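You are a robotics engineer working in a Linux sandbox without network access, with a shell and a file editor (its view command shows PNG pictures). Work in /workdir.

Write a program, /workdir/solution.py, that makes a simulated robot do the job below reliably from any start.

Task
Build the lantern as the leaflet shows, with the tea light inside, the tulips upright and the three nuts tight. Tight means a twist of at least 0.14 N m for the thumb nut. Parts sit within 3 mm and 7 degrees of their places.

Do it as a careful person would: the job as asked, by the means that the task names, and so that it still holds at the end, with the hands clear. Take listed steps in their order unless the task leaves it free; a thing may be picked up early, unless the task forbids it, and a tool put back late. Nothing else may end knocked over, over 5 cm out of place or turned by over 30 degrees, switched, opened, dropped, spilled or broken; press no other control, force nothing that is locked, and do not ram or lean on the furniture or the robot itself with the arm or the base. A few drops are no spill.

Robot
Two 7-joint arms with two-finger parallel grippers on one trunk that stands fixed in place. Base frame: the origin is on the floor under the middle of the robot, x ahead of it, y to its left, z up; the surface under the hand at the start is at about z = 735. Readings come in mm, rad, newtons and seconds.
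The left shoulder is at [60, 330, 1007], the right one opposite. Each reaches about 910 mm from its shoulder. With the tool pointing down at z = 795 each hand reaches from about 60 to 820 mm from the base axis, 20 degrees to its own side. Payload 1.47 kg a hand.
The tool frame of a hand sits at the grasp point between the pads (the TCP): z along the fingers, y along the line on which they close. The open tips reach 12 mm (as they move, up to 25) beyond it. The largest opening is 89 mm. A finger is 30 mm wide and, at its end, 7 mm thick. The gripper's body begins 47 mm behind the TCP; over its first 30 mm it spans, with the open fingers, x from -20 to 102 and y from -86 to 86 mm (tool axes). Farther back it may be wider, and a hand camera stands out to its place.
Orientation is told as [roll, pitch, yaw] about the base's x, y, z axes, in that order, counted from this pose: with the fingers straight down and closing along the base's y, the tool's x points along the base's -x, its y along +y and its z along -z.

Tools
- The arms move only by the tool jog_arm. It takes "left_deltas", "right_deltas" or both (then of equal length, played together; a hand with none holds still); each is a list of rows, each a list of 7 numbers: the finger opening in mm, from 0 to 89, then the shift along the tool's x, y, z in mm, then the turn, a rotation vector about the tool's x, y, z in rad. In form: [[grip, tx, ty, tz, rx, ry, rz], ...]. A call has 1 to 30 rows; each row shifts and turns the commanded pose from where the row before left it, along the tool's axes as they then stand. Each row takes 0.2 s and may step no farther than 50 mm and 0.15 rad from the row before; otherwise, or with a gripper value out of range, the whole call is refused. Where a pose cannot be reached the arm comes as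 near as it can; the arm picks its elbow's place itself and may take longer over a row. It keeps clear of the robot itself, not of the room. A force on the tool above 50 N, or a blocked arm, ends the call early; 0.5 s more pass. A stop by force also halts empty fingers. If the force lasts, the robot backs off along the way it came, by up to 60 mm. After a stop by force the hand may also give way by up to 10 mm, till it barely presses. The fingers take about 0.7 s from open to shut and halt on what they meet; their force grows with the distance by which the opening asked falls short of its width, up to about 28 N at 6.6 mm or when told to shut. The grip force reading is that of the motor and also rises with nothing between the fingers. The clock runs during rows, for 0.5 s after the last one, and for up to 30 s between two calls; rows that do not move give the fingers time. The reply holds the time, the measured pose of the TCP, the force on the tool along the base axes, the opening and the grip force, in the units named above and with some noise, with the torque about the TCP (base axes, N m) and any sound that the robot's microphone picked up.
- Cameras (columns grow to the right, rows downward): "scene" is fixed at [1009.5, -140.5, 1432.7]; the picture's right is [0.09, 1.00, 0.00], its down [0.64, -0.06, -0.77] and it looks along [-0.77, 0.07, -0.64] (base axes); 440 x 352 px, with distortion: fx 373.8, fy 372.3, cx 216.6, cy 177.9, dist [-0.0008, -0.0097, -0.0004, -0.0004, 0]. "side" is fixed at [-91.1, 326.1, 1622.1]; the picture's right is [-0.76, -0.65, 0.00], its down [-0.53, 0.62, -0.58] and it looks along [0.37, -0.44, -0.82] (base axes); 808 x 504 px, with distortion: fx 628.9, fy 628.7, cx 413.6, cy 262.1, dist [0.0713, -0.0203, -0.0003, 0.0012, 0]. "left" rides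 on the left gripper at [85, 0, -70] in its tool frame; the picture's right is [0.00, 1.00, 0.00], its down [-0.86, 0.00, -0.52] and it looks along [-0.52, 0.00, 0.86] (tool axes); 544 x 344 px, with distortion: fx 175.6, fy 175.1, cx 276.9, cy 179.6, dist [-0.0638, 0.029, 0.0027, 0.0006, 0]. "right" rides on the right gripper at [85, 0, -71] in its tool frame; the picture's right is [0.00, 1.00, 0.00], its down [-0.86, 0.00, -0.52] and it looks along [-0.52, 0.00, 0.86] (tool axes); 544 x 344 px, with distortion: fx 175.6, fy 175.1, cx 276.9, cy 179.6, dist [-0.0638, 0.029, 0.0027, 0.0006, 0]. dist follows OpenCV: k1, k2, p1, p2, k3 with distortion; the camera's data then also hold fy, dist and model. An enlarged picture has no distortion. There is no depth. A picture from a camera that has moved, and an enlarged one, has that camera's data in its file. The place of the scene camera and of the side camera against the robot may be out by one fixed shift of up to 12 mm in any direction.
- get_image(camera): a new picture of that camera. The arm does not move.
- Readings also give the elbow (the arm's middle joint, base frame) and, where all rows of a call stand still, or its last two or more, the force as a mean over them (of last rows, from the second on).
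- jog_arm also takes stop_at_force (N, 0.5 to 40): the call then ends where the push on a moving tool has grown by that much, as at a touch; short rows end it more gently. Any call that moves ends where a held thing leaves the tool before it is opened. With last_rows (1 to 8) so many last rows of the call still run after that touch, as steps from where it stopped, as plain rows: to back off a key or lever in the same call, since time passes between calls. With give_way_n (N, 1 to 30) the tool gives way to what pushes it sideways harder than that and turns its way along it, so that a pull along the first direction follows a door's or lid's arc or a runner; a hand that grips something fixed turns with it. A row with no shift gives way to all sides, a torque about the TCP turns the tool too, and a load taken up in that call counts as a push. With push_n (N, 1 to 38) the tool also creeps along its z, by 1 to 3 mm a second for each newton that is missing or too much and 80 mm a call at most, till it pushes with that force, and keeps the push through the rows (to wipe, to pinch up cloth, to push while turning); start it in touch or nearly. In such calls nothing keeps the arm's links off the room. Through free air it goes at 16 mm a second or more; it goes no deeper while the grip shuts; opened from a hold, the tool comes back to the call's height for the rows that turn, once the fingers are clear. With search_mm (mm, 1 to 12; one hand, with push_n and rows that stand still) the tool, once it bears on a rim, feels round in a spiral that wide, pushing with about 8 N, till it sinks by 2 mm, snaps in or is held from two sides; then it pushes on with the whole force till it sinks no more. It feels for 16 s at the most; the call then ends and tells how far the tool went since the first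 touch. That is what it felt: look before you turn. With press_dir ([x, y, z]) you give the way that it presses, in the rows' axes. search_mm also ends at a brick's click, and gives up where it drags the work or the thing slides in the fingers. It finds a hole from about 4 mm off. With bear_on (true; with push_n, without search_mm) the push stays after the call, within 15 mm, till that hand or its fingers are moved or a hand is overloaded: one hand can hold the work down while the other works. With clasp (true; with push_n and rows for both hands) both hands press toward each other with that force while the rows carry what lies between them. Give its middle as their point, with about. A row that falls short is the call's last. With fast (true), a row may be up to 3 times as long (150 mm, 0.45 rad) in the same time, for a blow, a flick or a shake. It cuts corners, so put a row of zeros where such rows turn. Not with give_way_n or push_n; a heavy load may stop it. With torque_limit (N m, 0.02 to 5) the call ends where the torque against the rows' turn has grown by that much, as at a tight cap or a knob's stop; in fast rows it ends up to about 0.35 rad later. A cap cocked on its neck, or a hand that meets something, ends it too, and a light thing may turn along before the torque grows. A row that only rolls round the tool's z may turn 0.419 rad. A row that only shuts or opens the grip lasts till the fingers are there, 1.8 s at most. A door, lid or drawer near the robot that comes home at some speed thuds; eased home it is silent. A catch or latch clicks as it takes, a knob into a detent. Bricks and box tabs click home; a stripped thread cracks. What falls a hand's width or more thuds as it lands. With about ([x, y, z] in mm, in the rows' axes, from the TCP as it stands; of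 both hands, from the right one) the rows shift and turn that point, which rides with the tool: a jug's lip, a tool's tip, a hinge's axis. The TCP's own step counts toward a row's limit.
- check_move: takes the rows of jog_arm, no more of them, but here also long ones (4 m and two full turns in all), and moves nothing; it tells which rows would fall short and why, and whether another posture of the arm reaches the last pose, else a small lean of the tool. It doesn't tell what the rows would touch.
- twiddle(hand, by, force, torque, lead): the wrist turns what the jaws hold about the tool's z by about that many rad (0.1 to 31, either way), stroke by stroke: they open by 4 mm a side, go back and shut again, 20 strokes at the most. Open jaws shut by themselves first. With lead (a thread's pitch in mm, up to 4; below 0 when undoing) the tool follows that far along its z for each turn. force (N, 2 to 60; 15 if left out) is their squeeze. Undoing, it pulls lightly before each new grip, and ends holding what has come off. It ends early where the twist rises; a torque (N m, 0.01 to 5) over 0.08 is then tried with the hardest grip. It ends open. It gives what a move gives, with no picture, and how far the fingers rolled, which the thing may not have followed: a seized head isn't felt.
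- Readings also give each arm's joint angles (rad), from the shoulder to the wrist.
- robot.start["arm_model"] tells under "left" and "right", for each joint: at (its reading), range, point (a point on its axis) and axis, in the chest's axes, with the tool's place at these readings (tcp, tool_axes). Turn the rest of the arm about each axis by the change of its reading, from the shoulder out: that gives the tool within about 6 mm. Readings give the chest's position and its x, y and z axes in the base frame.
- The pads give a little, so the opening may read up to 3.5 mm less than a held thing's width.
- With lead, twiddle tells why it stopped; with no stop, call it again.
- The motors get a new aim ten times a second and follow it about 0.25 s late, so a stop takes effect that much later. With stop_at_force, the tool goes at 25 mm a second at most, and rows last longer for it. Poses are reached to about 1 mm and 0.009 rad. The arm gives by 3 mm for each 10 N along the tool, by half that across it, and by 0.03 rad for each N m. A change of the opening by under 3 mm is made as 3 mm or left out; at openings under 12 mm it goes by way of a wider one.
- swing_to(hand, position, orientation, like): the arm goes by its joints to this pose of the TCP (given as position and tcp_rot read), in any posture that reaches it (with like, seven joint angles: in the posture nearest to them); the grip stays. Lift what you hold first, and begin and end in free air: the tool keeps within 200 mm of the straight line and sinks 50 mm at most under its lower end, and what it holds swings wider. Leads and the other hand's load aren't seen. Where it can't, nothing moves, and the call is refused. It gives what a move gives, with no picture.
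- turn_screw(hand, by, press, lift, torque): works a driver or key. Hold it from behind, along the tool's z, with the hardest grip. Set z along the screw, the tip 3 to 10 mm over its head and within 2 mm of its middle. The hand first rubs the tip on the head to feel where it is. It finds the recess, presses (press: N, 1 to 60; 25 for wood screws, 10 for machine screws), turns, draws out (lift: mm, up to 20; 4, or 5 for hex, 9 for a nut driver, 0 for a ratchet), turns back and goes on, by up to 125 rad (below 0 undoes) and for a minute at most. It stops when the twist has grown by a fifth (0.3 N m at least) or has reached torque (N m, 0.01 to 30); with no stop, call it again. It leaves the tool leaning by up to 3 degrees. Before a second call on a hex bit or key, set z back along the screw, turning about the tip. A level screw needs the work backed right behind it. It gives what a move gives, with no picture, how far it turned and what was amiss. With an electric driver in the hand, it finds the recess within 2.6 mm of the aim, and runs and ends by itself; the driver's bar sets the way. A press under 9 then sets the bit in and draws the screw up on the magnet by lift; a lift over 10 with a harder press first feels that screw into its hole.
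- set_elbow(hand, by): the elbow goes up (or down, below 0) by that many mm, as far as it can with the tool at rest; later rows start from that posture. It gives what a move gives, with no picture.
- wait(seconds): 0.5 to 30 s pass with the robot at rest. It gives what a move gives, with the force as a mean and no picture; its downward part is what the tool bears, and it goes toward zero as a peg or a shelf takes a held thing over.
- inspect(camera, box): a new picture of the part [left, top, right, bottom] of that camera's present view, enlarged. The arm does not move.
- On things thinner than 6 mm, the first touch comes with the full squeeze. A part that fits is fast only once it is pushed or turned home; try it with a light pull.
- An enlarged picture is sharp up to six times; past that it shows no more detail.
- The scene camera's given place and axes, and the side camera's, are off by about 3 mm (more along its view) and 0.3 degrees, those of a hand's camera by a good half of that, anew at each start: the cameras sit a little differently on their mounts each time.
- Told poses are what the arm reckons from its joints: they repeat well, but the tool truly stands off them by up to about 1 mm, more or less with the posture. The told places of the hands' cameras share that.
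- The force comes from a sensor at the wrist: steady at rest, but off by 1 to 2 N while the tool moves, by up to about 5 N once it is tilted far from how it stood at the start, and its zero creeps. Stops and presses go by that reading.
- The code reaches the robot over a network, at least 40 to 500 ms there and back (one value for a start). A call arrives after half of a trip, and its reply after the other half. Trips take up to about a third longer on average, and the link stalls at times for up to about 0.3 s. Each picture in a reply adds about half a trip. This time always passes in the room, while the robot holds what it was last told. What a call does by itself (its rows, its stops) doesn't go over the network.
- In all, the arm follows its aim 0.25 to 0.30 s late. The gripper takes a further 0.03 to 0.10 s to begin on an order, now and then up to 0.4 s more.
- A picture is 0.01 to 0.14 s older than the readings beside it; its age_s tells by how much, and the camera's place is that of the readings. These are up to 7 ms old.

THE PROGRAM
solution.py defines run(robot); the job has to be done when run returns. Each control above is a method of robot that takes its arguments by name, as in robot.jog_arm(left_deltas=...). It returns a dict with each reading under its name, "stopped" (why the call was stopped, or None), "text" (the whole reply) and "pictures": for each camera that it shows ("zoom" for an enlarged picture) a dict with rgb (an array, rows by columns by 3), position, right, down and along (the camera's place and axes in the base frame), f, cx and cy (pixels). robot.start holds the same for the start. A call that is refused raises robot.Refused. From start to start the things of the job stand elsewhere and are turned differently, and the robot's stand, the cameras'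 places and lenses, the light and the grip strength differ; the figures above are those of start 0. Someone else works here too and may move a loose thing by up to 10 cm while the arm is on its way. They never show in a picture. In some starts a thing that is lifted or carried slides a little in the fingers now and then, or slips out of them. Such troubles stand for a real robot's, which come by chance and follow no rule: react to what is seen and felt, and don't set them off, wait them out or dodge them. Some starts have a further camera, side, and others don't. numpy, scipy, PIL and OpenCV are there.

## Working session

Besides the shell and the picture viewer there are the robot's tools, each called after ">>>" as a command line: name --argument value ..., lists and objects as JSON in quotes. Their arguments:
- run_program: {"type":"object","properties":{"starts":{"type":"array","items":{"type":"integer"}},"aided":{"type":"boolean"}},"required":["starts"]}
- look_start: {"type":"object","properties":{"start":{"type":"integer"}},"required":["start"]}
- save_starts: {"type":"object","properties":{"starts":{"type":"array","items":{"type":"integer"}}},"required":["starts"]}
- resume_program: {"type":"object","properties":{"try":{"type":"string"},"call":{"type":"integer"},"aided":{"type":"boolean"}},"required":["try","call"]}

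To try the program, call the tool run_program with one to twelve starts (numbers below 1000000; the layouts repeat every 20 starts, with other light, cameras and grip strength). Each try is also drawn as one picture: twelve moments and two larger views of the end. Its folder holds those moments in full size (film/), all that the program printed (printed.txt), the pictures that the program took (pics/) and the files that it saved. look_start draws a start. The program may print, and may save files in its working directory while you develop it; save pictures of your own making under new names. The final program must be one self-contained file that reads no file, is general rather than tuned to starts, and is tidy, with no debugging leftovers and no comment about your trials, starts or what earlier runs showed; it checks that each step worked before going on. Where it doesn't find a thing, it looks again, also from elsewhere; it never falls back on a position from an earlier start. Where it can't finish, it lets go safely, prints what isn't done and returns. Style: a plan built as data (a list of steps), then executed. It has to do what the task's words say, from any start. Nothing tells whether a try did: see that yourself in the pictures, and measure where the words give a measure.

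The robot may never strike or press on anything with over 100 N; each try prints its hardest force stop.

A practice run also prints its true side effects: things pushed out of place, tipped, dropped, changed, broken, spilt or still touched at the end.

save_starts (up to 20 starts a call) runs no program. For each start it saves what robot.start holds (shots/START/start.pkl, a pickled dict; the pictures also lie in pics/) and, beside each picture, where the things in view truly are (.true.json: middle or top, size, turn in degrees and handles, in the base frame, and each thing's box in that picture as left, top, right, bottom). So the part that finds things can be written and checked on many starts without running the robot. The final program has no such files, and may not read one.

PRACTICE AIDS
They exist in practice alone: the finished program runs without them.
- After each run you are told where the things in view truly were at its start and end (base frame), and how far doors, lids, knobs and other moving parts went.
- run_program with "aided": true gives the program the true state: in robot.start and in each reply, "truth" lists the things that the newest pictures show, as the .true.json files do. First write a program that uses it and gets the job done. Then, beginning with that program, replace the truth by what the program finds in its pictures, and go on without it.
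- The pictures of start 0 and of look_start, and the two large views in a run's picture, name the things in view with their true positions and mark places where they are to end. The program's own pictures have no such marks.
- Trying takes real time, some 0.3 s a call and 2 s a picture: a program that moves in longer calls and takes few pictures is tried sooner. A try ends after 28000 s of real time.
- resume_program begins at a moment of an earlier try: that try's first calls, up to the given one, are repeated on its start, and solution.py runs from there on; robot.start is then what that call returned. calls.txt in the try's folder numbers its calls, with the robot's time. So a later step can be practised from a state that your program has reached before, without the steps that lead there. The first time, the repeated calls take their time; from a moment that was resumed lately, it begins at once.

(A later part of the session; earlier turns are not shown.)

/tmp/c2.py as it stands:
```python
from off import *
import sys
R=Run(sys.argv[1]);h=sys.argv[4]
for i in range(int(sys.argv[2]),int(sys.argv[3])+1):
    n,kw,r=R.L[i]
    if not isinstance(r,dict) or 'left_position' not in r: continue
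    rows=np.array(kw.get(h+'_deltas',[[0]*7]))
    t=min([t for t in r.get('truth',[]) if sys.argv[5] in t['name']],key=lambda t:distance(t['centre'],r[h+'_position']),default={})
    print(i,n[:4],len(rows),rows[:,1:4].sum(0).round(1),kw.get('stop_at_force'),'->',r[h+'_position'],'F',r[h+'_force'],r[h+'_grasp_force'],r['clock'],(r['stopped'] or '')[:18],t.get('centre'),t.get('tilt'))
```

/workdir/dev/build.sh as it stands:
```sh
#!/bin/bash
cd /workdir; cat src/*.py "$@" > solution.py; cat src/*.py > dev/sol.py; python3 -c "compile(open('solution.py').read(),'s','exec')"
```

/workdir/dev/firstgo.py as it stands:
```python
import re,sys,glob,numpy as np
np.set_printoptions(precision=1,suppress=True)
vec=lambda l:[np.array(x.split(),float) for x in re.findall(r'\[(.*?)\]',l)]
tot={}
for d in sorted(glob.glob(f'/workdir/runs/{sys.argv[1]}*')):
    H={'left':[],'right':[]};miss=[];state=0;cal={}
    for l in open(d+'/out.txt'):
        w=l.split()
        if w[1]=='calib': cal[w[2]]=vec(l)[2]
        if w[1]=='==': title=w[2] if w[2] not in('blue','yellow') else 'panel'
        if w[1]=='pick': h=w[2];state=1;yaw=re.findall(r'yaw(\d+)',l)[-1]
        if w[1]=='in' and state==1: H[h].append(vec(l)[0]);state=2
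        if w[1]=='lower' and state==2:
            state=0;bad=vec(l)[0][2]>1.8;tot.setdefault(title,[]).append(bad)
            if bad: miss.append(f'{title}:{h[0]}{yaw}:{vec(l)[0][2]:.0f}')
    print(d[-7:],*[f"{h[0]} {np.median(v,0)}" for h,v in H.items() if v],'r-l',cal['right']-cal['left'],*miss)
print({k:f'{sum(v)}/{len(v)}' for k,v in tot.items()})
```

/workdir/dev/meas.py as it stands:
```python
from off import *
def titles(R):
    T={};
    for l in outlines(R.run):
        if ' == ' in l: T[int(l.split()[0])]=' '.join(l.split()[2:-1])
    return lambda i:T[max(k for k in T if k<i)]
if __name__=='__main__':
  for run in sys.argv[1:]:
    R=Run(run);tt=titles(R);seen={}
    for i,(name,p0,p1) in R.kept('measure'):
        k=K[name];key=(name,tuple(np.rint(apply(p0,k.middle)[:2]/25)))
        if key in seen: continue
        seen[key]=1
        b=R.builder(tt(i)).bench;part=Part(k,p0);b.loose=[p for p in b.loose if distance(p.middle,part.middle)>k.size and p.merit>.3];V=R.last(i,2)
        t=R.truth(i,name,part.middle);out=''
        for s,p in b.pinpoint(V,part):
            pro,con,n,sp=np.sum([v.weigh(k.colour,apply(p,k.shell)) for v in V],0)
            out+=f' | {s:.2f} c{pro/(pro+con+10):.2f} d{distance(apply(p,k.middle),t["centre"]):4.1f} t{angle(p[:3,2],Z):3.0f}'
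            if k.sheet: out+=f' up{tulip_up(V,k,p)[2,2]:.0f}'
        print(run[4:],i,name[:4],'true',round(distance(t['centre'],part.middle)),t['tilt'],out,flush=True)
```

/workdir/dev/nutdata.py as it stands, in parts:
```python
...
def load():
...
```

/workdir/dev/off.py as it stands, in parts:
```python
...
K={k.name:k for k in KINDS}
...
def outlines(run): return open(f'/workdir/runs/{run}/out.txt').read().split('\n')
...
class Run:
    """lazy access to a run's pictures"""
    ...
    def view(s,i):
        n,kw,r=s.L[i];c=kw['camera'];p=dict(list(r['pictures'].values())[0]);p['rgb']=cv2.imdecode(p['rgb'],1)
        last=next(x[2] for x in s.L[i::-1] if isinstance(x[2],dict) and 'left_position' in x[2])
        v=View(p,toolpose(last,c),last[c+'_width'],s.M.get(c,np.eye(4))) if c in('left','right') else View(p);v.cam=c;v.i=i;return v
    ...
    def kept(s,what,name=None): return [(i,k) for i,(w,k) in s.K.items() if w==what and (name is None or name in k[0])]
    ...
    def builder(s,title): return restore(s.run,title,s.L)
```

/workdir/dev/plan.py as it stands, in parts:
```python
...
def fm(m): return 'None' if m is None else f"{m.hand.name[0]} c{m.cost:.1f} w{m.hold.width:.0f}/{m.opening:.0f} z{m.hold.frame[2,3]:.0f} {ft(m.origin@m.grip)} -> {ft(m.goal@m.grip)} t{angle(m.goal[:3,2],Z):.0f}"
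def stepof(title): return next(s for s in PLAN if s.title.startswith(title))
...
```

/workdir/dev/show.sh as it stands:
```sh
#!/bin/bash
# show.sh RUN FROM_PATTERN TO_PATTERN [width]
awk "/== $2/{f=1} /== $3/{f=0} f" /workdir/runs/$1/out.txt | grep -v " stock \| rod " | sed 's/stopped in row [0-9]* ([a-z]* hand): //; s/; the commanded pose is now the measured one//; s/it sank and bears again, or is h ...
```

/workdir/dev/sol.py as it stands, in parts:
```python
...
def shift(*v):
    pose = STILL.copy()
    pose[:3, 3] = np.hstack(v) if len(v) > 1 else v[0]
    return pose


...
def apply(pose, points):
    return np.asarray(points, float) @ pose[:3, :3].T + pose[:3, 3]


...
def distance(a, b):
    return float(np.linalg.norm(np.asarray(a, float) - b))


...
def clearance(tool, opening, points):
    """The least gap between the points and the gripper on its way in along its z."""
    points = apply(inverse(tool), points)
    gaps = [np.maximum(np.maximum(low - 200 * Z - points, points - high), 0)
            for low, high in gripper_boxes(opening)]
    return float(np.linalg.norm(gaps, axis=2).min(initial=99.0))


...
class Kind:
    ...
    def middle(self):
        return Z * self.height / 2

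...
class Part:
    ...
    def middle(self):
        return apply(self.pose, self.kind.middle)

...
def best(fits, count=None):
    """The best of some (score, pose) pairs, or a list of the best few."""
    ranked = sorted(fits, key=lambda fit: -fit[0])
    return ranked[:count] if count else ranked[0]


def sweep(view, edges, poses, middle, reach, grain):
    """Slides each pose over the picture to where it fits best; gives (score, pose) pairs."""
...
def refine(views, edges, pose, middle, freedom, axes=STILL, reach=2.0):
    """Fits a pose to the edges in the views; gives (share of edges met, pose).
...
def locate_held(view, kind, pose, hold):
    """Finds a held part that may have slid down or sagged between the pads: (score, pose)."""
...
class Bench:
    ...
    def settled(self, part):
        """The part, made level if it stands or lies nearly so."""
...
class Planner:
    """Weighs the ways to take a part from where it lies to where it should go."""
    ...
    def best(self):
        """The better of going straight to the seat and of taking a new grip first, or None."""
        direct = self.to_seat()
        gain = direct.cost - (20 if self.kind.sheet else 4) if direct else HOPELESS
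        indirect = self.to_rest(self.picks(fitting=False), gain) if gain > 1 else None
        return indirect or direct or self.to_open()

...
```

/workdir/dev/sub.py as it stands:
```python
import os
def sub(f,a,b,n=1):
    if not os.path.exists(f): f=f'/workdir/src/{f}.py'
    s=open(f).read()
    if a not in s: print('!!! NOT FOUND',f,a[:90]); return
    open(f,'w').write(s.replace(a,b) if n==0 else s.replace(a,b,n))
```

View /tmp/a.png

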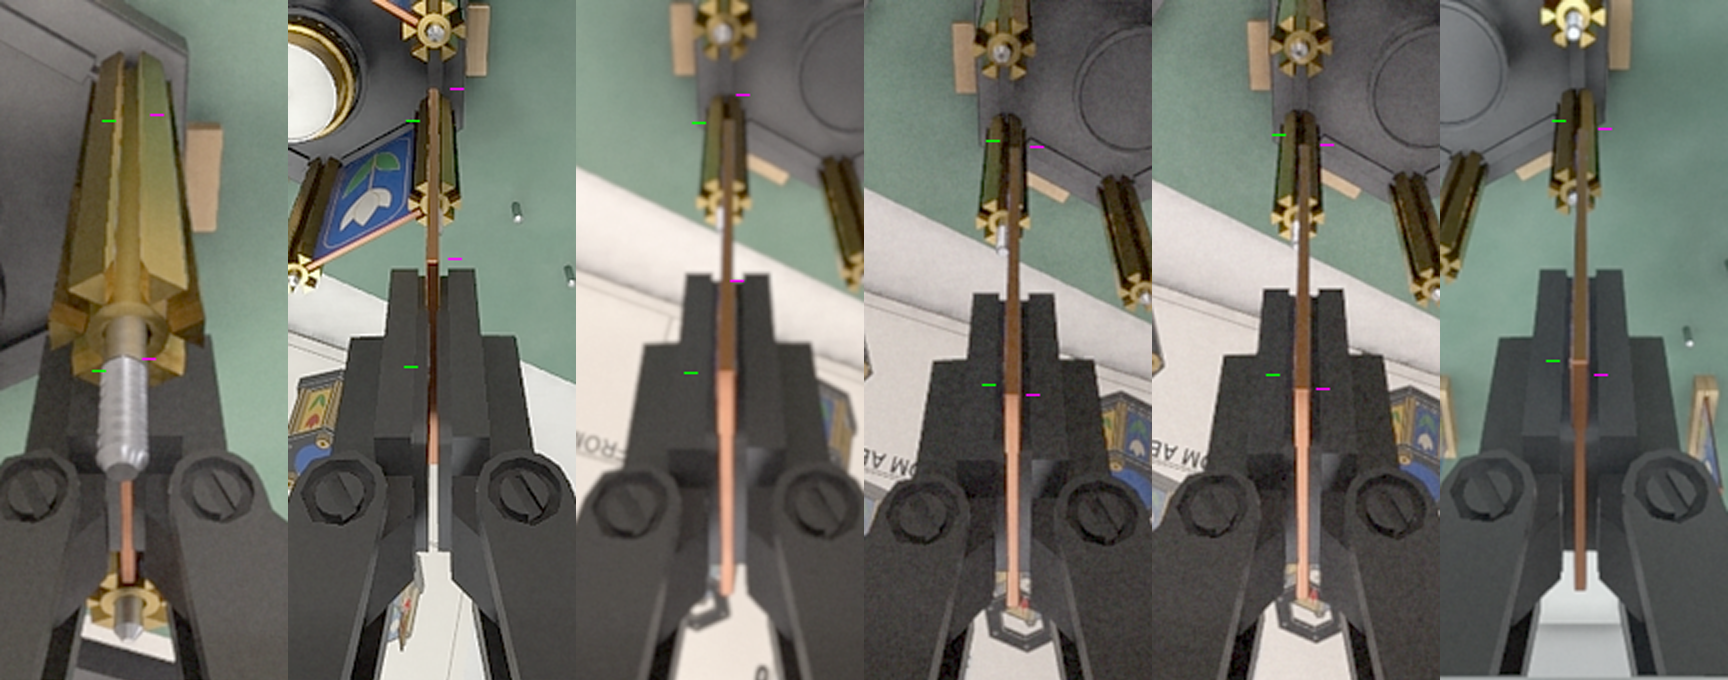

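```bash
cd /workdir && cat > /tmp/e4.py <<'E'
from sub import sub
sub('20_vision','''(score, pose)."""
    pivot = (pose @ hold.frame)[:3, 3]
''','''(score, pose)."""
    def wary(fits):
        """Seen edge on, a sheet's corner is easily mistaken for the finger tips."""
        return [(score - hold.edge_on * abs(fit - pose)[2, 3] / 150, fit) for score, fit in fits]

    pivot = (pose @ hold.frame)[:3, 3]
''')
sub('20_vision','''    return best(refine([view], edges, guess, kind.middle, freedom, view.tool, 0.8)
                for _, guess in best(sweep(view, edges, guesses, kind.middle, 1.2, 0.4), 4))
''','''    guesses = best(wary(sweep(view, edges, guesses, kind.middle, 1.2, 0.4)), 4)
    return best(wary(refine([view], edges, guess, kind.middle, freedom, view.tool, 0.8)
                     for _, guess in guesses))
''')
sub('50_build','z < entry - 15','z < max(8, entry - 50)')
sub('50_build','0.55 if load.hold.edge_on','0.5 if load.hold.edge_on')
sub('50_build','if abs(hand.opening - width) > min(4.5, 0.6 * width):','if not max(0.4 * width, width - 4.5) < hand.opening < width + 2.5:')
sub('40_moves','''        obstacles = np.vstack([self.bench.obstacles(self.part, self.part.middle), self.part.points])
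        found = []
''','''        others = self.bench.obstacles(self.part, self.part.middle)
        obstacles, found = np.vstack([others, self.part.points]), []
''')
sub('40_moves','''                if extra < np.inf:
''','''                if extra < np.inf and clearance(tool, hold.width + 2, others) > 0.3:
''')
sub('40_moves','''                if extra < 1.5:
                    break
''','''                    if extra < 1.5:
                        break
''')
E
dev/py /tmp/e4.py; dev/build.sh dev/rec.py; cat > /tmp/h3.py <<'E'
from off import *
D=pickle.load(open('/tmp/held2.pkl','rb'))
for run,i,name,hold,v,th,off,tilt in D:
    if tilt>3: continue
    v.rgb=np.float32(v.rgb);kind=K[name];o=[]
    for e in ([0,0,0],[.7,.5,1],[-.7,-.5,-1]):
        s,p=locate_held(v,kind,shift(e)@th,kind.holds[hold]);o.append((s,(p-th)[2,3]))
    v.rgb=None;o=np.array(o)
    if abs(o[:,1]-off[2]).max()>3.5 or abs(off[2])>4 or o[:,0].min()<.55: print(run,i,name[:4],hold,o.T.ravel(),f'true{off[2]:.1f} tilt{tilt}')
E
timeout 560 dev/py /tmp/h3.py; grep -h "measure .* panel" runs/0[12]*/out.txt | grep " 9[0-2])\| 8[0-9])" | cut -c1-140 | awk '{print $5,$6,$9,$10,$(NF-3),$(NF-2),$(NF-1),$NF}'
```

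```text
020_start22 578 blue 0 [ 0.54  0.55  0.57 -0.81 -0.83 -0.92] true-0.2 tilt0
021_start25 618 yell 0 [ 0.82  0.76  0.82 -5.17 -5.16 -5.16] true-4.5 tilt0
021_start33 500 blue 0 [ 0.87  0.86  0.88 -5.61 -5.57 -5.57] true-4.5 tilt0
021_start33 578 yell 0 [  0.59   0.58   0.52 -24.35 -24.46 -21.57] true-23.0 tilt0
021_start36 810 yell 0 [ 0.32  0.32  0.36 -5.89 -5.76 -6.99] true-4.1 tilt2
021_start37 469 blue 0 [0.89 0.33 0.88 0.22 3.05 0.17] true1.5 tilt0
023_start45 710 blue 0 [  0.81   0.81   0.58   0.51   0.53 -18.64] true1.5 tilt0
023_start45 944 yell 0 [  0.78   0.77   0.78  -9.99 -10.03 -10.01] true-9.3 tilt0
023_start53 531 blue 0 [ 0.78  0.79  0.81 -6.2  -6.29 -6.33] true-5.9 tilt0
023_start53 575 blue 0 [  0.53   0.49   0.5  -19.   -19.3  -19.25] true1.1 tilt0
025_start44 471 blue 0 [ 0.53  0.53  0.53  0.57  0.58 -1.22] true-2.7 tilt3
025_start44 666 blue 0 [  0.82   0.8    0.64   2.55   0.39 -16.66] true1.2 tilt0
025_start44 972 yell 1 [ 0.83  0.46  0.83 -0.57  3.89 -0.62] true0.7 tilt0
025_start56 499 blue 0 [0.63 0.33 0.62 0.35 4.66 0.34] true0.8 tilt1
025_start56 531 blue 0 [ 0.46  0.44  0.44  1.26 -0.8   1.33] true2.2 tilt1
0.59 0.94 746.8] tilt88.7@-59 [1.8 -1.8 1.2] 90)
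0.53 0.99 747.3] tilt90.1@180 [0.1 0.1 1.5] 90)
0.58 0.97 748.2] tilt90.0@179 [0.0 -1.3 1.5] 90)
0.53 0.97 747.8] tilt90.6@178 [0.4 -0.2 1.5] 90)
0.58 0.98 747.0] tilt90.1@179 [-0.2 -0.2 1.5] 90)
0.58 0.97 747.4] tilt90.1@178 [-0.0 -0.1 1.5] 90)
0.68 0.88 746.6] tilt89.4@-180 [-0.3 -0.9 1.5] 90)
0.57 0.95 746.4] tilt89.0@-180 [-0.4 -0.7 1.5] 90)
0.61 0.99 748.2] tilt90.9@-90 [-0.1 0.1 1.5] 90)
0.59 0.96 746.5] tilt88.6@-38 [0.8 0.2 1.5] 90)
0.59 0.94 751.8] tilt92.9@-38 [0.5 -0.2 -1.8] 90)
0.64 0.96 747.1] tilt90.5@-38 [0.4 0.3 1.5] 90)
0.60 0.96 748.2] tilt91.1@-38 [0.2 0.3 1.5] 90)
0.61 0.94 753.5] tilt94.0@-38 [0.7 0.2 -2.8] 90)
0.64 0.96 747.5] tilt90.7@-38 [0.6 0.3 1.5] 90)
0.61 0.96 747.1] tilt90.0@-38 [0.3 0.2 1.5] 90)
0.70 0.96 747.2] tilt90.5@-38 [0.2 0.5 1.5] 90)
0.64 0.96 747.1] tilt90.4@-38 [0.3 0.3 1.5] 90)
0.65 0.96 746.8] tilt89.9@-38 [0.3 0.2 1.5] 90)
0.63 0.96 747.5] tilt90.7@-38 [0.3 0.4 1.5] 90)
0.64 0.96 747.4] tilt90.6@-38 [0.2 0.3 1.5] 90)
0.68 0.96 746.1] tilt88.9@-38 [0.6 0.1 1.5] 90)
0.63 0.96 747.0] tilt90.0@-38 [0.4 0.2 1.5] 90)
0.61 0.96 747.4] tilt90.5@-38 [0.3 0.3 1.5] 90)
0.60 0.96 747.4] tilt90.6@-38 [0.3 0.4 1.5] 90)
0.55 0.96 748.3] tilt90.8@-38 [0.6 0.7 1.5] 90)
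0.60 0.96 748.1] tilt91.1@-38 [0.1 0.4 1.5] 90)
0.61 0.96 747.5] tilt90.4@-38 [0.3 0.3 1.5] 90)
0.59 1.00 756.4] tilt89.9@146 [0.1 -0.9 1.5] 90)
0.81 0.97 747.5] tilt90.3@120 [-0.7 -1.6 0.7] 90)
0.70 0.95 749.0] tilt89.7@119 [-0.4 -0.6 0.7] 90)
0.61 0.93 761.2] tilt90.7@-2 [0.7 0.5 1.3] 90)
0.69 0.91 747.5] tilt89.7@150 [1.7 0.9 0.5] 90)
0.63 0.99 751.3] tilt91.6@-76 [-1.2 -0.1 3.0] 92)
0.65 0.95 760.8] tilt89.9@178 [-0.7 0.1 1.1] 90)
0.67 0.99 751.0] tilt91.1@-76 [-1.1 -0.2 3.0] 92)
0.64 0.92 745.6] tilt89.8@-150 [-1.4 -0.1 -0.0] 90)
0.66 1.00 752.3] tilt92.5@-76 [-1.3 -0.0 3.0] 92)
0.56 0.94 747.9] tilt90.9@-150 [-0.9 0.3 -0.0] 90)
0.63 0.99 751.2] tilt91.2@-76 [-1.2 -0.4 3.0] 92)
0.61 1.00 752.0] tilt92.0@-76 [-1.5 0.1 3.0] 92)
0.60 0.99 752.2] tilt92.4@-76 [-1.3 0.1 3.0] 92)
0.63 0.97 750.8] tilt91.8@-76 [-1.4 0.2 3.0] 92)
0.60 0.99 750.8] tilt90.7@-76 [-1.2 -0.6 3.0] 92)
0.73 1.00 751.0] tilt91.8@-76 [-1.2 -0.5 3.0] 92)
0.50 0.98 751.9] tilt88.1@-76 [-1.6 0.1 -2.3] 92)
0.58 0.95 748.0] tilt89.9@-90 [-1.3 -0.1 -0.0] 90)
0.57 0.93 747.0] tilt89.5@-90 [-0.9 -0.1 -0.0] 90)
0.58 0.92 759.2] tilt97.7@-97 [-0.6 0.5 -5.9] 90)
0.55 0.96 748.4] tilt91.3@-97 [-0.5 0.9 -0.0] 90)
0.60 0.97 747.4] tilt89.7@-97 [-0.6 0.3 -0.0] 90)
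0.60 0.96 747.6] tilt89.5@-105 [-1.1 0.5 -0.0] 90)
0.57 0.99 747.3] tilt89.4@-104 [-1.1 0.4 -0.0] 90)
0.68 0.97 742.9] tilt86.6@-119 [-1.3 0.0 -0.0] 90)
0.60 0.99 747.0] tilt89.4@-119 [-1.3 -0.1 -0.0] 90)
0.68 0.99 747.9] tilt89.1@-119 [-1.3 0.1 -0.0] 90)
0.70 0.94 749.0] tilt90.3@-180 [0.0 -1.2 0.3] 90)
0.58 0.99 752.1] tilt90.2@-26 [-0.5 -1.5 -0.0] 90)
0.70 0.98 747.9] tilt91.0@-18 [1.7 -1.2 0.2] 90)
0.67 0.98 747.6] tilt90.1@-17 [1.6 -1.7 0.2] 90)
0.52 0.99 803.0] tilt89.8@176 [1.0 1.3 -0.1] 90)
0.60 0.96 805.2] tilt89.2@176 [0.9 0.5 -2.8] 90)
0.61 0.94 748.9] tilt89.7@-150 [-0.4 0.8 -1.1] 90)
0.62 0.92 746.1] tilt90.1@-150 [0.6 1.3 0.9] 90)
0.55 0.92 746.6] tilt88.6@-155 [-1.0 0.9 0.9] 90)
0.56 0.96 747.1] tilt89.8@-142 [-0.9 0.2 0.9] 90)
0.61 0.95 747.4] tilt90.6@-142 [-0.9 0.8 0.9] 90)
0.61 0.93 746.3] tilt89.2@-141 [-0.2 0.2 0.9] 90)
0.66 0.97 747.5] tilt90.8@-136 [0.1 1.4 0.9] 90)
0.61 0.93 747.4] tilt89.1@136 [-0.3 -0.1 0.1] 90)
0.57 0.93 747.5] tilt89.1@136 [-0.4 -0.1 0.1] 90)
0.58 0.98 748.1] tilt89.2@-151 [0.8 -0.2 0.1] 90)
0.61 0.98 749.5] tilt90.1@-161 [0.2 0.3 0.1] 90)
0.75 0.94 747.0] tilt89.9@-161 [-0.0 0.1 0.1] 90)
```

```bash
cd /workdir && cat > /tmp/e5.py <<'E'
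from sub import sub
sub('25_bench','part.middle[2] < floor + 4','part.middle[2] < floor + 7.5')
E
dev/py /tmp/e5.py; dev/build.sh dev/rec.py; cat dev/zone.py dev/plan.py
```

```text
from plan import *
class Fake(Exception): pass
def eyes_ok(B,part):
    h=B.nearer(part.middle);got=[]
    def swing(pose):
        if h.posture(pose) is None: raise OutOfReach('x')
        h.aim=pose
    h.swing=swing;h.look=lambda p,r:apply(h.aim,h.camera[:3,3])
    try: a,b=B.views_of(h,part,20);return f'{h.name[0]}{angle(a-part.middle,b-part.middle):.0f}'
    except OutOfReach: return 'NOVIEW'
def attempt(B,part,step,depth=3):
    b=B.bench;b.loose.append(part);t0=time.time();out=eyes_ok(B,part);tried=[]
    for k in range(depth):
        P=Planner(b,B.hands,part,step.seat,tried);m=P.best()
        if m and m.fitting: out+=' DIRECT '+fm(m);break
        out+=' rest '+fm(m)
        if not m: break
        tried.append(m);g=m.goal;kd=part.kind;up=g[:3,1 if kd.sheet else 2]
        if angle(up,Z)<=kd.steady+1: g=about(apply(g,kd.middle),align(up,Z))@g
        part.pose=raised(g,-b.headroom(apply(g,kd.edges[:,:3])))
        if part.upright and not kd.sheet: break
    b.loose.remove(part);return out+f' {time.time()-t0:.0f}s'
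def lay(b,k,xy,st):
    p=shift(*xy,0)@st@shift(-k.middle);return Part(k,raised(p,-b.headroom(apply(p,k.edges[:,:3]),0)))
from meas import *
def fm(m): return 'None' if m is None else f"{m.hand.name[0]} c{m.cost:.1f} w{m.hold.width:.0f}/{m.opening:.0f} z{m.hold.frame[2,3]:.0f} {ft(m.origin@m.grip)} -> {ft(m.goal@m.grip)} t{angle(m.goal[:3,2],Z):.0f}"
def stepof(title): return next(s for s in PLAN if s.title.startswith(title))
if __name__=='__main__':
  for run in sys.argv[1:]:
    R=Run(run);tt=titles(R);seen=set()
    for i,(name,p0,p1) in R.kept('measure'):
        k=K[name]
        if tt(i) in seen: continue
        seen.add(tt(i));B=R.builder(tt(i));b=B.bench;part=b.settled(Part(k,p1@k.flip if p1[2,2]<-.5 else p1));b.loose=[p for p in b.loose if distance(p.middle,part.middle)>k.size and p.merit>.3]+[part]
        t0=time.time();P=Planner(b,B.hands,part,[]);m=P.to_seat(stepof(tt(i)).seat);d=bool(m);m=m or P.to_rest()
        if not d or m.cost>4 or m.hold is not k.holds[0]: print(run[4:],tt(i)[:14],'direct' if d else 'rest',fm(m),round(time.time()-t0,1),flush=True)
```

```bash
cd /workdir && cat > dev/replan.py <<'E'
from plan import *
import re
for run in sys.argv[1:]:
    R=Run(run);tt=titles(R);L=outlines(run);picks=[(int(l.split()[0]),l) for l in L if ' pick ' in l];ms=R.kept('measure');n=0
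    for j,l in picks:
        i,(name,p0,p1)=[m for m in ms if m[0]<j][-1];k=K[name]
        B=R.builder(tt(i));b=B.bench;part=b.settled(Part(k,p1));b.loose=[p for p in b.loose if distance(p.middle,part.middle)>k.size and distance(p.middle,apply(p0,k.middle))>10]+[part]
        m=Planner(b,B.hands,part,stepof(tt(i)).seat,[]).best();c=float(l.split('cost ')[1].split()[0]);n+=1
        if m is None or abs(m.cost-c)>.3: print(run[4:],j,tt(i)[:14],c,'->',fm(m),flush=True)
    print(run,n)
E
(timeout 560 dev/py dev/replan.py 025_start44 021_start21 021_start23 021_start33 021_start39 > /tmp/o1 2>&1 &  timeout 560 dev/py dev/replan.py 020_start20 020_start22 021_start24 021_start25 021_start27 021_start36 021_start37 > /tmp/o2 2>&1; wait); cat /tmp/o1 /tmp/o2
```

```text
start44 603 blue panel 1 2.77 -> l c1.3 w2/22 z55 [437. 298. 814.] y90 l0 -> [517.  48. 832.] y90 l0 t0
start44 814 blue panel 2 18.61 -> l c7.5 w51/71 z40 [588.  69. 820.] y158 l22 -> [476. -68. 773.] y210 l15 t75
start44 965 yellow panel 2 3.85 -> l c2.1 w2/22 z55 [628. 377. 813.] y90 l0 -> [544.   1. 832.] y150 l0 t0
start44 1160 yellow panel 3 6.32 -> l c15.3 w51/61 z62 [431. 125. 773.] y25 l30 -> [598.  48. 874.] y180 l60 t0
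start44 1188 yellow panel 3 14.06 -> l c3.2 w51/71 z40 [466. 170. 768.] y38 l0 -> [461. 135. 778.] y30 l15 t105
start44 1248 yellow panel 3 15.11 -> l c3.4 w51/71 z40 [467. 169. 768.] y39 l0 -> [461. 135. 778.] y30 l15 t105
start44 1310 yellow panel 3 17.12 -> l c3.4 w51/71 z40 [467. 172. 768.] y44 l0 -> [461. 135. 778.] y30 l15 t105
025_start44 21
021_start21 21
021_start23 19
021_start33 19
start39 912 nut 3 on its r 4.56 -> r c4.2 w20/40 z6 [ 372. -400.  776.] y208 l30 -> [ 407. -346.  775.] y240 l30 t30
021_start39 22
020_start20 21
start22 564 blue panel 2 2.18 -> l c1.8 w2/22 z55 [390. 328. 814.] y90 l0 -> [446. -48. 832.] y30 l0 t0
020_start22 21
021_start24 22
021_start25 19
021_start27 19
start36 649 blue panel 1 4.5 -> l c4.2 w79/89 z40 [501.  85. 798.] y182 l20 -> [ 355. -111.  770.] y0 l15 t90
start36 678 blue panel 1 2.73 -> l c1.2 w2/22 z55 [558. 249. 814.] y90 l0 -> [467.  -1. 832.] y90 l0 t0
021_start36 24
start37 826 nut 3 on its r 20.46 -> r c22.0 w20/40 z6 [378. -89. 777.] y277 l29 -> [ 411. -125.  772.] y300 l60 t90
start37 871 nut 3 on its r 21.47 -> r c22.4 w20/40 z6 [377. -77. 777.] y285 l28 -> [399. -90. 772.] y270 l60 t90
021_start37 23
```

```bash
cd /workdir; grep -n "50 N" runs/02*/out.txt | cut -c1-200; grep -B8 -A6 "50 N" runs/021_start39/out.txt | grep -v " rod " | cut -c1-190; python3 dev/firstgo.py 021
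```

```text
runs/021_start23/out.txt:176:554 search stopped in row 8 (left hand): the force on the tool passed its limit at 50 N (the readings are from after the stop); the commanded pose is now the measured one 
runs/021_start23/out.txt:272:853 twiddle <[424.6 9.7 882.4] yaw200 lean0/1> [1.2 0.0 -1.6] 32.00 {'stopped': None, 'clock': 1431.8, 'stops so far': '1, the hardest at 50 N', 'fingers rolled': 13.003, 
runs/021_start23/out.txt:273:855 twiddle <[424.6 9.2 881.8] yaw175 lean-0/-1> [1.2 -0.5 -2.2] 32.00 {'stopped': None, 'clock': 1481.3, 'stops so far': '1, the hardest at 50 N', 'fingers rolled': 13.00
runs/021_start23/out.txt:274:857 twiddle <[424.4 9.6 882.6] yaw199 lean-0/-0> [1.0 -0.1 -1.4] 32.00 {'stopped': 'the twist at the wrist rose to the torque asked for', 'clock': 1537.2, 'stops so far': 
runs/021_start23/out.txt:281:878 twiddle <[367.1 -82.0 881.8] yaw200 lean0/0> [0.6 -0.9 -2.2] 32.00 {'stopped': None, 'clock': 1612.8, 'stops so far': '1, the hardest at 50 N', 'fingers rolled': 13.00
runs/021_start23/out.txt:282:880 twiddle <[367.2 -81.9 882.5] yaw175 lean-1/1> [0.7 -0.8 -1.5] 31.50 {'stopped': None, 'clock': 1662.5, 'stops so far': '1, the hardest at 50 N', 'fingers rolled': 13.0
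runs/021_start23/out.txt:283:882 twiddle <[367.5 -81.7 882.4] yaw67 lean0/0> [1.0 -0.6 -1.6] 30.00 {'stopped': 'the twist at the wrist rose to the torque asked for', 'clock': 1710.8, 'stops so far': '
runs/021_start23/out.txt:289:901 twiddle <[475.0 -85.2 883.2] yaw200 lean0/0> [1.0 -0.5 -1.2] 30.80 {'stopped': None, 'clock': 1785.0, 'stops so far': '1, the hardest at 50 N', 'fingers rolled': 13.00
runs/021_start23/out.txt:290:903 twiddle <[474.5 -85.3 883.2] yaw175 lean0/-1> [0.5 -0.6 -1.2] 29.50 {'stopped': None, 'clock': 1834.5, 'stops so far': '1, the hardest at 50 N', 'fingers rolled': 13.0
runs/021_start23/out.txt:291:905 twiddle <[475.0 -85.0 883.2] yaw222 lean-0/-0> [1.0 -0.3 -1.2] 30.00 {'stopped': 'the twist at the wrist rose to the torque asked for', 'clock': 1890.9, 'stops so far'
runs/021_start39/out.txt:274:972 twiddle <[520.5 10.1 882.9] yaw199 lean0/0> [-0.3 -0.8 0.2] 31.70 {'stopped': None, 'clock': 1764.2, 'stops so far': '1, the hardest at 50 N', 'fingers rolled': 13.003
runs/021_start39/out.txt:275:974 twiddle <[519.9 10.2 881.6] yaw179 lean1/0> [-0.9 -0.7 -1.1] 29.70 {'stopped': None, 'clock': 1813.8, 'stops so far': '1, the hardest at 50 N', 'fingers rolled': 13.00
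runs/021_start39/out.txt:276:976 twiddle <[520.7 10.3 882.0] yaw195 lean-0/-0> [-0.1 -0.6 -0.7] 29.70 {'stopped': 'the twist at the wrist rose to the torque asked for', 'clock': 1870.0, 'stops so far'
runs/021_start39/out.txt:283:997 twiddle <[466.7 -82.7 880.5] yaw200 lean0/0> [-0.3 -0.6 -2.2] 31.90 {'stopped': None, 'clock': 1945.9, 'stops so far': '1, the hardest at 50 N', 'fingers rolled': 13.0
runs/021_start39/out.txt:284:999 twiddle <[466.9 -82.9 881.0] yaw175 lean0/-0> [-0.1 -0.8 -1.7] 31.70 {'stopped': None, 'clock': 1996.0, 'stops so far': '1, the hardest at 50 N', 'fingers rolled': 13.
runs/021_start39/out.txt:285:1001 twiddle <[466.9 -82.7 882.1] yaw199 lean-0/-1> [-0.1 -0.6 -0.6] 31.70 {'stopped': 'the twist at the wrist rose to the torque asked for', 'clock': 2050.8, 'stops so fa
runs/021_start39/out.txt:291:1020 twiddle <[574.2 -83.4 882.1] yaw20 lean-0/-0> [-0.5 -1.4 -0.9] 29.70 {'stopped': None, 'clock': 2115.7, 'stops so far': '1, the hardest at 50 N', 'fingers rolled': 13
runs/021_start39/out.txt:292:1022 twiddle <[573.8 -83.2 881.3] yaw175 lean0/-0> [-0.9 -1.2 -1.7] 29.70 {'stopped': None, 'clock': 2172.8, 'stops so far': '1, the hardest at 50 N', 'fingers rolled': 13
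runs/021_start39/out.txt:293:1024 twiddle <[574.7 -82.8 881.7] yaw220 lean0/0> [0.0 -0.8 -1.3] 29.70 {'stopped': 'the twist at the wrist rose to the torque asked for', 'clock': 2228.5, 'stops so far':
948 in hand 0.78 [1.0 -0.2 -0.6] [0.0 0.0 -0.0] 20.90 
951 lower True [-0.0 0.3 0.8] [-0.2 -0.9 1.3]
960 check nut 0.69 0.61 [-0.2 -0.3 0.2] [-0.0 0.1 -0.0] 
960 == nut 1 tight 1701
967 register 3 [-0.5 0.0 0.4 -0.1] 0.13
972 twiddle <[520.5 10.1 882.9] yaw199 lean0/0> [-0.3 -0.8 0.2] 31.70 {'stopped': None, 'clock': 1764.2, 'stops so far': '1, the hardest at 50 N', 'fingers rolled': 13.003, 'strokes': 6}
974 twiddle <[519.9 10.2 881.6] yaw179 lean1/0> [-0.9 -0.7 -1.1] 29.70 {'stopped': None, 'clock': 1813.8, 'stops so far': '1, the hardest at 50 N', 'fingers rolled': 13.003, 'strokes': 6}
976 twiddle <[520.7 10.3 882.0] yaw195 lean-0/-0> [-0.1 -0.6 -0.7] 29.70 {'stopped': 'the twist at the wrist rose to the torque asked for', 'clock': 1870.0, 'stops so far': '1, the hardest a
985 check nut 0.71 0.63 [0.1 -0.2 0.5] [-0.1 -0.3 -0.0] 
985 == nut 2 tight 1882
992 register 3 [0.3 -0.2 -0.0 0.0] 0.05
997 twiddle <[466.7 -82.7 880.5] yaw200 lean0/0> [-0.3 -0.6 -2.2] 31.90 {'stopped': None, 'clock': 1945.9, 'stops so far': '1, the hardest at 50 N', 'fingers rolled': 13.003, 'strokes': 6}
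999 twiddle <[466.9 -82.9 881.0] yaw175 lean0/-0> [-0.1 -0.8 -1.7] 31.70 {'stopped': None, 'clock': 1996.0, 'stops so far': '1, the hardest at 50 N', 'fingers rolled': 13.003, 'strokes': 6}
1001 twiddle <[466.9 -82.7 882.1] yaw199 lean-0/-1> [-0.1 -0.6 -0.6] 31.70 {'stopped': 'the twist at the wrist rose to the torque asked for', 'clock': 2050.8, 'stops so far': '1, the hardest
1010 check nut 0.75 0.67 [0.0 0.4 1.3] [0.5 -0.4 0.0] 
1010 == nut 3 tight 2063
1015 register 2 [0.2 0.3 0.3 0.1] 0.02
1020 twiddle <[574.2 -83.4 882.1] yaw20 lean-0/-0> [-0.5 -1.4 -0.9] 29.70 {'stopped': None, 'clock': 2115.7, 'stops so far': '1, the hardest at 50 N', 'fingers rolled': 13.003, 'strokes': 5}
1022 twiddle <[573.8 -83.2 881.3] yaw175 lean0/-0> [-0.9 -1.2 -1.7] 29.70 {'stopped': None, 'clock': 2172.8, 'stops so far': '1, the hardest at 50 N', 'fingers rolled': 13.003, 'strokes': 6}
1024 twiddle <[574.7 -82.8 881.7] yaw220 lean0/0> [0.0 -0.8 -1.3] 29.70 {'stopped': 'the twist at the wrist rose to the torque asked for', 'clock': 2228.5, 'stops so far': '1, the hardest at
1033 check nut 0.72 0.64 [-0.3 -0.4 0.5] [0.2 -0.1 -0.0] 
1033 == roof 2240
1039 measure roof 0.69 1.00 <[538.6 -396.1 745.3] tilt0.1@72 yaw0.0> moved [0.0 0.6 1.1] (true [-0.7 -0.9 2.6] 0)
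start21 l [-0.1 -0.4 -0.1] r [ 0.6  0.8 -0.9] r-l [-0.6 -0.4 -0.2] cup:l90:2 post:l90:4 post:l90:91 panel:l30:2
start23 l [-0.2  0.8 -0.2] r [ 0.7 -1.1 -1.1] r-l [-0.1  0.7  0.2] post:l90:90 post:l90:91 post:l90:2 panel:l90:80 panel:l149:62
start24 l [-0.6  0.6  0.7] r [ 0.  -0.9 -0.7] r-l [-0.1 -0.8 -0.1] cup:r270:2 post:l90:92 post:l90:90
start25 l [0.  0.2 0.6] r [ 0.9 -0.8 -0.1] r-l [-0.4  0.2 -1.1] post:l90:90 post:l90:91
start27 l [0.1 0.8 0.4] r [ 0.9 -1.  -0.6] r-l [ 0.3  0.2 -0.7] post:l90:91 post:l90:90 post:l90:89 panel:l30:57
start30 l [-0.1 -0.7  0.2] r [-0.6  0.9 -0.1] r-l [ 0.2 -0.6 -1.3]
start33 l [-0.3 -0.4  0.4] r [-0.2  1.2 -0.4] r-l [0.6 0.7 0.4]
start36 l [-0.2  0.3  0.2] r [-0.2 -0.2 -0.1] r-l [-0.2  0.  -0.7] post:l90:91 panel:l90:70 panel:l30:39 roof:r240:3
start37 l [-0.2  0.7  0.2] r [ 0.6 -0.9 -0.6] r-l [-0.5  0.  -0.3] tea:l90:2 post:l90:91 post:l90:91
start39 l [0.2 0.5 0. ] r [ 0.8 -0.1 -0.6] r-l [ 0.9  0.2 -0.4] post:l90:90 post:l90:91 post:r270:92 panel:l30:2
{'cup': '2/10', 'tea': '1/10', 'post': '18/60', 'panel': '7/58', 'top': '0/10', 'nut': '0/30', 'roof': '1/10'}
```

```bash
cd /workdir && grep -h "TROUBLE\|!!" runs/020*/out.txt runs/021*/out.txt | cut -c1-110 | awk '{$1="";print}' | sort | cut -c1-70 | uniq -c | sort -rn | head -30; dev/show.sh 021_start37 "nut 3 on" "nut 1 tight" 170 | grep -v register
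```

```text
      2  TROUBLE the fingers met something on their way down stopped in row 6 
      2  TROUBLE the fingers met something on their way down stopped in row 4 
      2  TROUBLE no blue panel is to be seen where the fingers can get at it N
      1  TROUBLE the arm cannot swing there (it found no way there; nothing mo
      1  TROUBLE it slipped out of the fingers stopped in row 5 (right hand): 
      1  TROUBLE it slipped out of the fingers stopped in row 5 (left hand): t
      1  TROUBLE it is not in its place None <[516.0 -96.9 922.5] yaw300 lean0
      1  TROUBLE it is not in its place None <[514.4 -143.1 922.0] yaw240 lean
      1  TROUBLE it is not in its place None <[514.0 -142.7 921.7] yaw240 lean
      1  TROUBLE it is not in its place None <[514.0 -141.4 922.0] yaw240 lean
      1  TROUBLE it is not in its place None <[469.5 94.3 921.7] yaw120 lean0/
      1  TROUBLE it is not in its place None <[363.4 -94.0 921.6] yaw240 lean0
      1  TROUBLE it has been moved None <[437.5 -333.8 790.2] yaw240 lean0/-0>
      1  TROUBLE it has been moved None <[397.5 -406.2 805.8] yaw124 lean-25/1
      1  TROUBLE it has been moved None <[302.3 -30.8 807.5] yaw225 lean0/-0>
      1  TROUBLE it does not go down into its place None <[600.1 -97.9 977.5] 
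800 measure nut 0.40 0.94 <[302.5 -96 743] tilt88@10 yaw99.9> moved [1.3 0.4 -1] 
803 pick right <[308 -95 771] yaw190 lean-28/-0> hold 0 40.00 cost 6.03 to <[391.2 -106.2 775.6] yaw300 lean30/0>
805 last look 0.20 0.83 [-2.4 -0.4 0.2]
807 grip 19.20 [-0.6 -1.6 1] [-0.2 -0.6 -0.5]
812 rest <[380.8 -88.1 756] tilt30@120 yaw-60> tool <[391.3 -105.4 776.6] yaw300 lean30/-0> 1.37
822 measure nut 0.53 0.94 <[378.6 -94.9 759.9] yaw70 lean-1/0> moved [-0.7 -9.2 -7.2] 
826 pick left <[376.7 -79.1 773.6] yaw97 lean59/-0> hold 0 40.00 cost 20.46 to <[362.6 -95.1 775.6] yaw30 lean-30/0>
828 last look 0.50 0.99 [0.4 0.2 -0.3]
830 grip 19.60 [0.6 -0.8 0.8] [0.2 0.3 0.6]
835 rest <[374.1 -88.5 759.3] tilt90@30 yaw26> tool <[362.4 -95.1 776.5] yaw30 lean-30/-0> 0.29
845 measure nut 0.45 0.98 <[383.9 -82 755.5] tilt89.2@-149 yaw119.5> moved [-0.6 0.4 -3.7] 
848 pick left <[371.5 -89.5 776.8] yaw31 lean-29/-0> hold 0 40.00 cost 3.76 to <[379.3 -71.6 775.6] yaw90 lean30/0>
850 last look 0.49 1.00 [0.2 -0.3 0.5]
852 grip 19.60 [0.3 -0.6 0.9] [0.4 -0.5 0.1]
857 rest <[379.3 -82.5 752.3] tilt30@-90 yaw90> tool <[379.2 -72.2 776.6] yaw90 lean30/-0> 1.16
867 measure nut 0.61 0.98 <[378 -80.7 758.1] yaw0 lean0/2> moved [-1.3 5 -5.5] 
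871 pick right <[371.2 -74.2 776.3] yaw315 lean-44/1> hold 0 40.00 cost 21.47 to <[379.3 -109.5 774.7] yaw270 lean45/-0>
873 last look 0.38 0.99 [1.1 -1.2 -0]
875 grip 19.20 [3.4 -4.2 -0.5] [0.1 -0.1 -0.3]
880 rest <[379.3 -91.5 764.8] tilt90@90 yaw-100.3> tool <[379.4 -109.1 775.6] yaw270 lean45/0> 1.10
890 measure nut 0.52 1.00 <[378.6 -102.6 747.4] tilt3.1@-141 yaw-169.6> moved [-0.9 -17.3 -11.4] 
896 measure nut 0.50 0.69 <[378.5 -103.3 747.3] tilt3.1@156 yaw11.4> moved [-0.2 -0.4 -0.1] 
906 pick right <[378.2 -103.2 775.3] yaw251 lean0/0> hold 0 40.00 cost 1.51 to <[573.1 67.4 888.3] yaw255 lean-0/-0>
908 last look 0.67 1.00 [-0.1 0.3 0.5]
910 grip 20.80 [0.3 -1.8 0.7] [-0.2 0.1 -0.4]
915 in hand 0.76 [0.6 -1.4 -0.6] [-0.1 -0.1 0] 20.80 
918 lower True [-0.3 -0.3 0.2] [0.4 -1.4 0.7]
927 check nut 0.67 0.59 [0.2 -0.2 0.1] [0.2 0.2 -0] 
```

```bash
cd /workdir && cat > /tmp/s.py <<'E'
from off import *
R=Run('021_start39')
for i,(n,kw,r) in enumerate(R.L):
    if isinstance(r,dict) and r.get('stopped') and '50 N' in r['stopped']: print(i,n,r['stopped'],{k:v for k,v in kw.items() if 'deltas' not in k})
E
dev/py /tmp/s.py; grep -B4 -A3 "met something" runs/021_start2*/out.txt runs/021_start39/out.txt runs/020*/out.txt | grep -v " rod \| stock " | cut -c6-230
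```

```text
148 jog_arm stopped in row 6 (right hand): the force on the tool passed its limit at 50 N (the readings are from after the stop); the commanded pose is now the measured one {'stop_at_force': 5}
021_start21/out.txt-836 register 3 [0.0 -0.1 0.2 -0.0] 0.06
021_start21/out.txt-839 pick right <[376.1 -356.1 762.5] yaw210 lean0/-0> hold 0 40.00 cost 1.21 to <[474.3 67.2 887.5] yaw300 lean0/0>
021_start21/out.txt-841 last look 0.70 1.00 [0.0 0.4 0.2]
021_start21/out.txt:842 TROUBLE the fingers met something on their way down stopped in row 6 (right hand): the force on the tool changed by as much as was asked; the commanded pose now lies on the row's line, as far along as 
021_start21/out.txt-875 measure nut 0.51 0.95 <[376.1 -356.4 734.4] tilt1.7@114 yaw0.0> moved [0.1 -0.4 -0.1] 
```

```bash
cd /workdir && dev/py /tmp/c2.py 021_start39 143 152 right tea | cut -c1-170; dev/show.sh 021_start39 "tea light" "post 1" 150; dev/py /tmp/c2.py 021_start21 839 843 right xx; dev/show.sh 021_start21 "nut 3 on" "nut 1 tight" 330 | grep "TROUBLE\|pick\|grip"
```

```text
143 swin 1 [0 0 0] None -> [520.9, -50.8, 922.7] F [0.0, -0.4, -0.2] 27.5 239.3  [374.0, -47.0, 757.0] 0
144 wait 1 [0 0 0] None -> [520.9, -50.8, 922.4] F [-0.3, -0.4, -0.2] 27.4 240.8  [374.0, -47.0, 757.0] 0
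146 jog_ 4 [-0.5 -0.4 90.3] None -> [520.0, -51.4, 832.2] F [0.0, -0.3, -0.3] 27.8 243.0  [374.0, -47.0, 757.0] 0
147 jog_ 1 [0. 0. 0.] None -> [520.1, -51.4, 832.5] F [0.0, -0.2, -0.2] 27.2 244.1  [374.0, -47.0, 757.0] 0
148 jog_ 6 [-0.  -0.  13.2] 5 -> [520.7, -50.8, 824.5] F [-0.4, -0.8, 0.9] 27.8 246.2 stopped in row 6 ( [374.0, -47.0, 757.0] 0
149 jog_ 2 [0. 0. 0.] None -> [520.8, -50.7, 824.5] F [-0.3, -0.5, 0.2] 0.0 247.7  [374.0, -47.0, 757.0] 0
150 jog_ 4 [  0.   0. -40.] None -> [521.0, -50.7, 865.0] F [0.0, -0.5, 0.2] 0.1 249.4  [374.0, -47.0, 757.0] 0
151 jog_ 3 [ -0.1   0.  -56.2] None -> [521.4, -50.9, 921.0] F [-0.2, -0.7, 0.3] 0.0 250.8  [374.0, -47.0, 757.0] 0
152 jog_ 2 [0. 0. 0.] None -> [521.4, -50.9, 920.7] F [-0.3, -0.6, 0.1] 0.0 252.5  [374.0, -47.0, 757.0] 0
158 == tea light in the cup 259
164 measure tea light 0.65 0.99 <[374.3 -45.6 746.9] tilt0.1@-84 yaw0> moved [-0 1.5 -0.5] (true [-0.3 -1.3 0.5] 0)
171 register 3 [-0.1 -0.2 0 0] 0.07
174 pick right <[374.3 -45.7 782.4] yaw270 lean0/0> hold 0 58.00 cost 1.92 to <[520.7 -51.2 834.7] yaw270 lean-0/-0>
176 last look 0.97 0.93 [0.1 -0.5 -0.1]
178 grip 37.20 [-0.1 -0.3 0.3] [-0.6 -1.1 -0.1]
183 in hand 0.70 [-0.8 -0.1 0.5] [0.1 -0.2 -0] 37.20 (true [-1 -1.4 0.8] 0)
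191 lower True [0.3 0.9 0.8] [-0.3 -0.6 0.2]
201 check tea light 0.86 0.78 [1.1 1.2 1.9] [-0.1 -0.2 0] (true [0.3 1.2 2.2] 0)
839 jog_ 5 [ -0.   0. 137.] None -> [375.7, -356.2, 789.2] F [0.5, 0.4, -0.7] 0.1 1205.3  None None
840 wait 1 [0 0 0] None -> [375.8, -356.1, 789.3] F [0.6, 0.4, -0.9] 0.1 1206.5  None None
842 jog_ 6 [ 0.  0. 27.] 6 -> [376.1, -356.1, 771.6] F [0.1, 1.8, 0.5] 0.0 1208.4 stopped in row 6 ( None None
794 pick right <[437.6 -333.9 762.8] yaw240 lean-0/-0> hold 0 40.00 cost 0.90 to <[474.2 67.3 887.3] yaw255 lean0/-0>
796 TROUBLE it has been moved None <[437.5 -333.8 790.2] yaw240 lean0/-0>
839 pick right <[376.1 -356.1 762.5] yaw210 lean0/-0> hold 0 40.00 cost 1.21 to <[474.3 67.2 887.5] yaw300 lean0/0>
842 TROUBLE the fingers met something on their way down the force on the tool changed by as much as was asked; the commanded pose now lies on the row's line, as far along as the tool got <[376.1 -356.1 771.6] yaw210 lean0/0>
885 pick right <[376.1 -356.3 762.4] yaw255 lean0/0> hold 0 40.00 cost 1.37 to <[474.2 67.4 887.1] yaw210 lean0/-0>
889 grip 20.30 [0.4 0.2 -0.4] [-0.2 -0.2 0.2]
```

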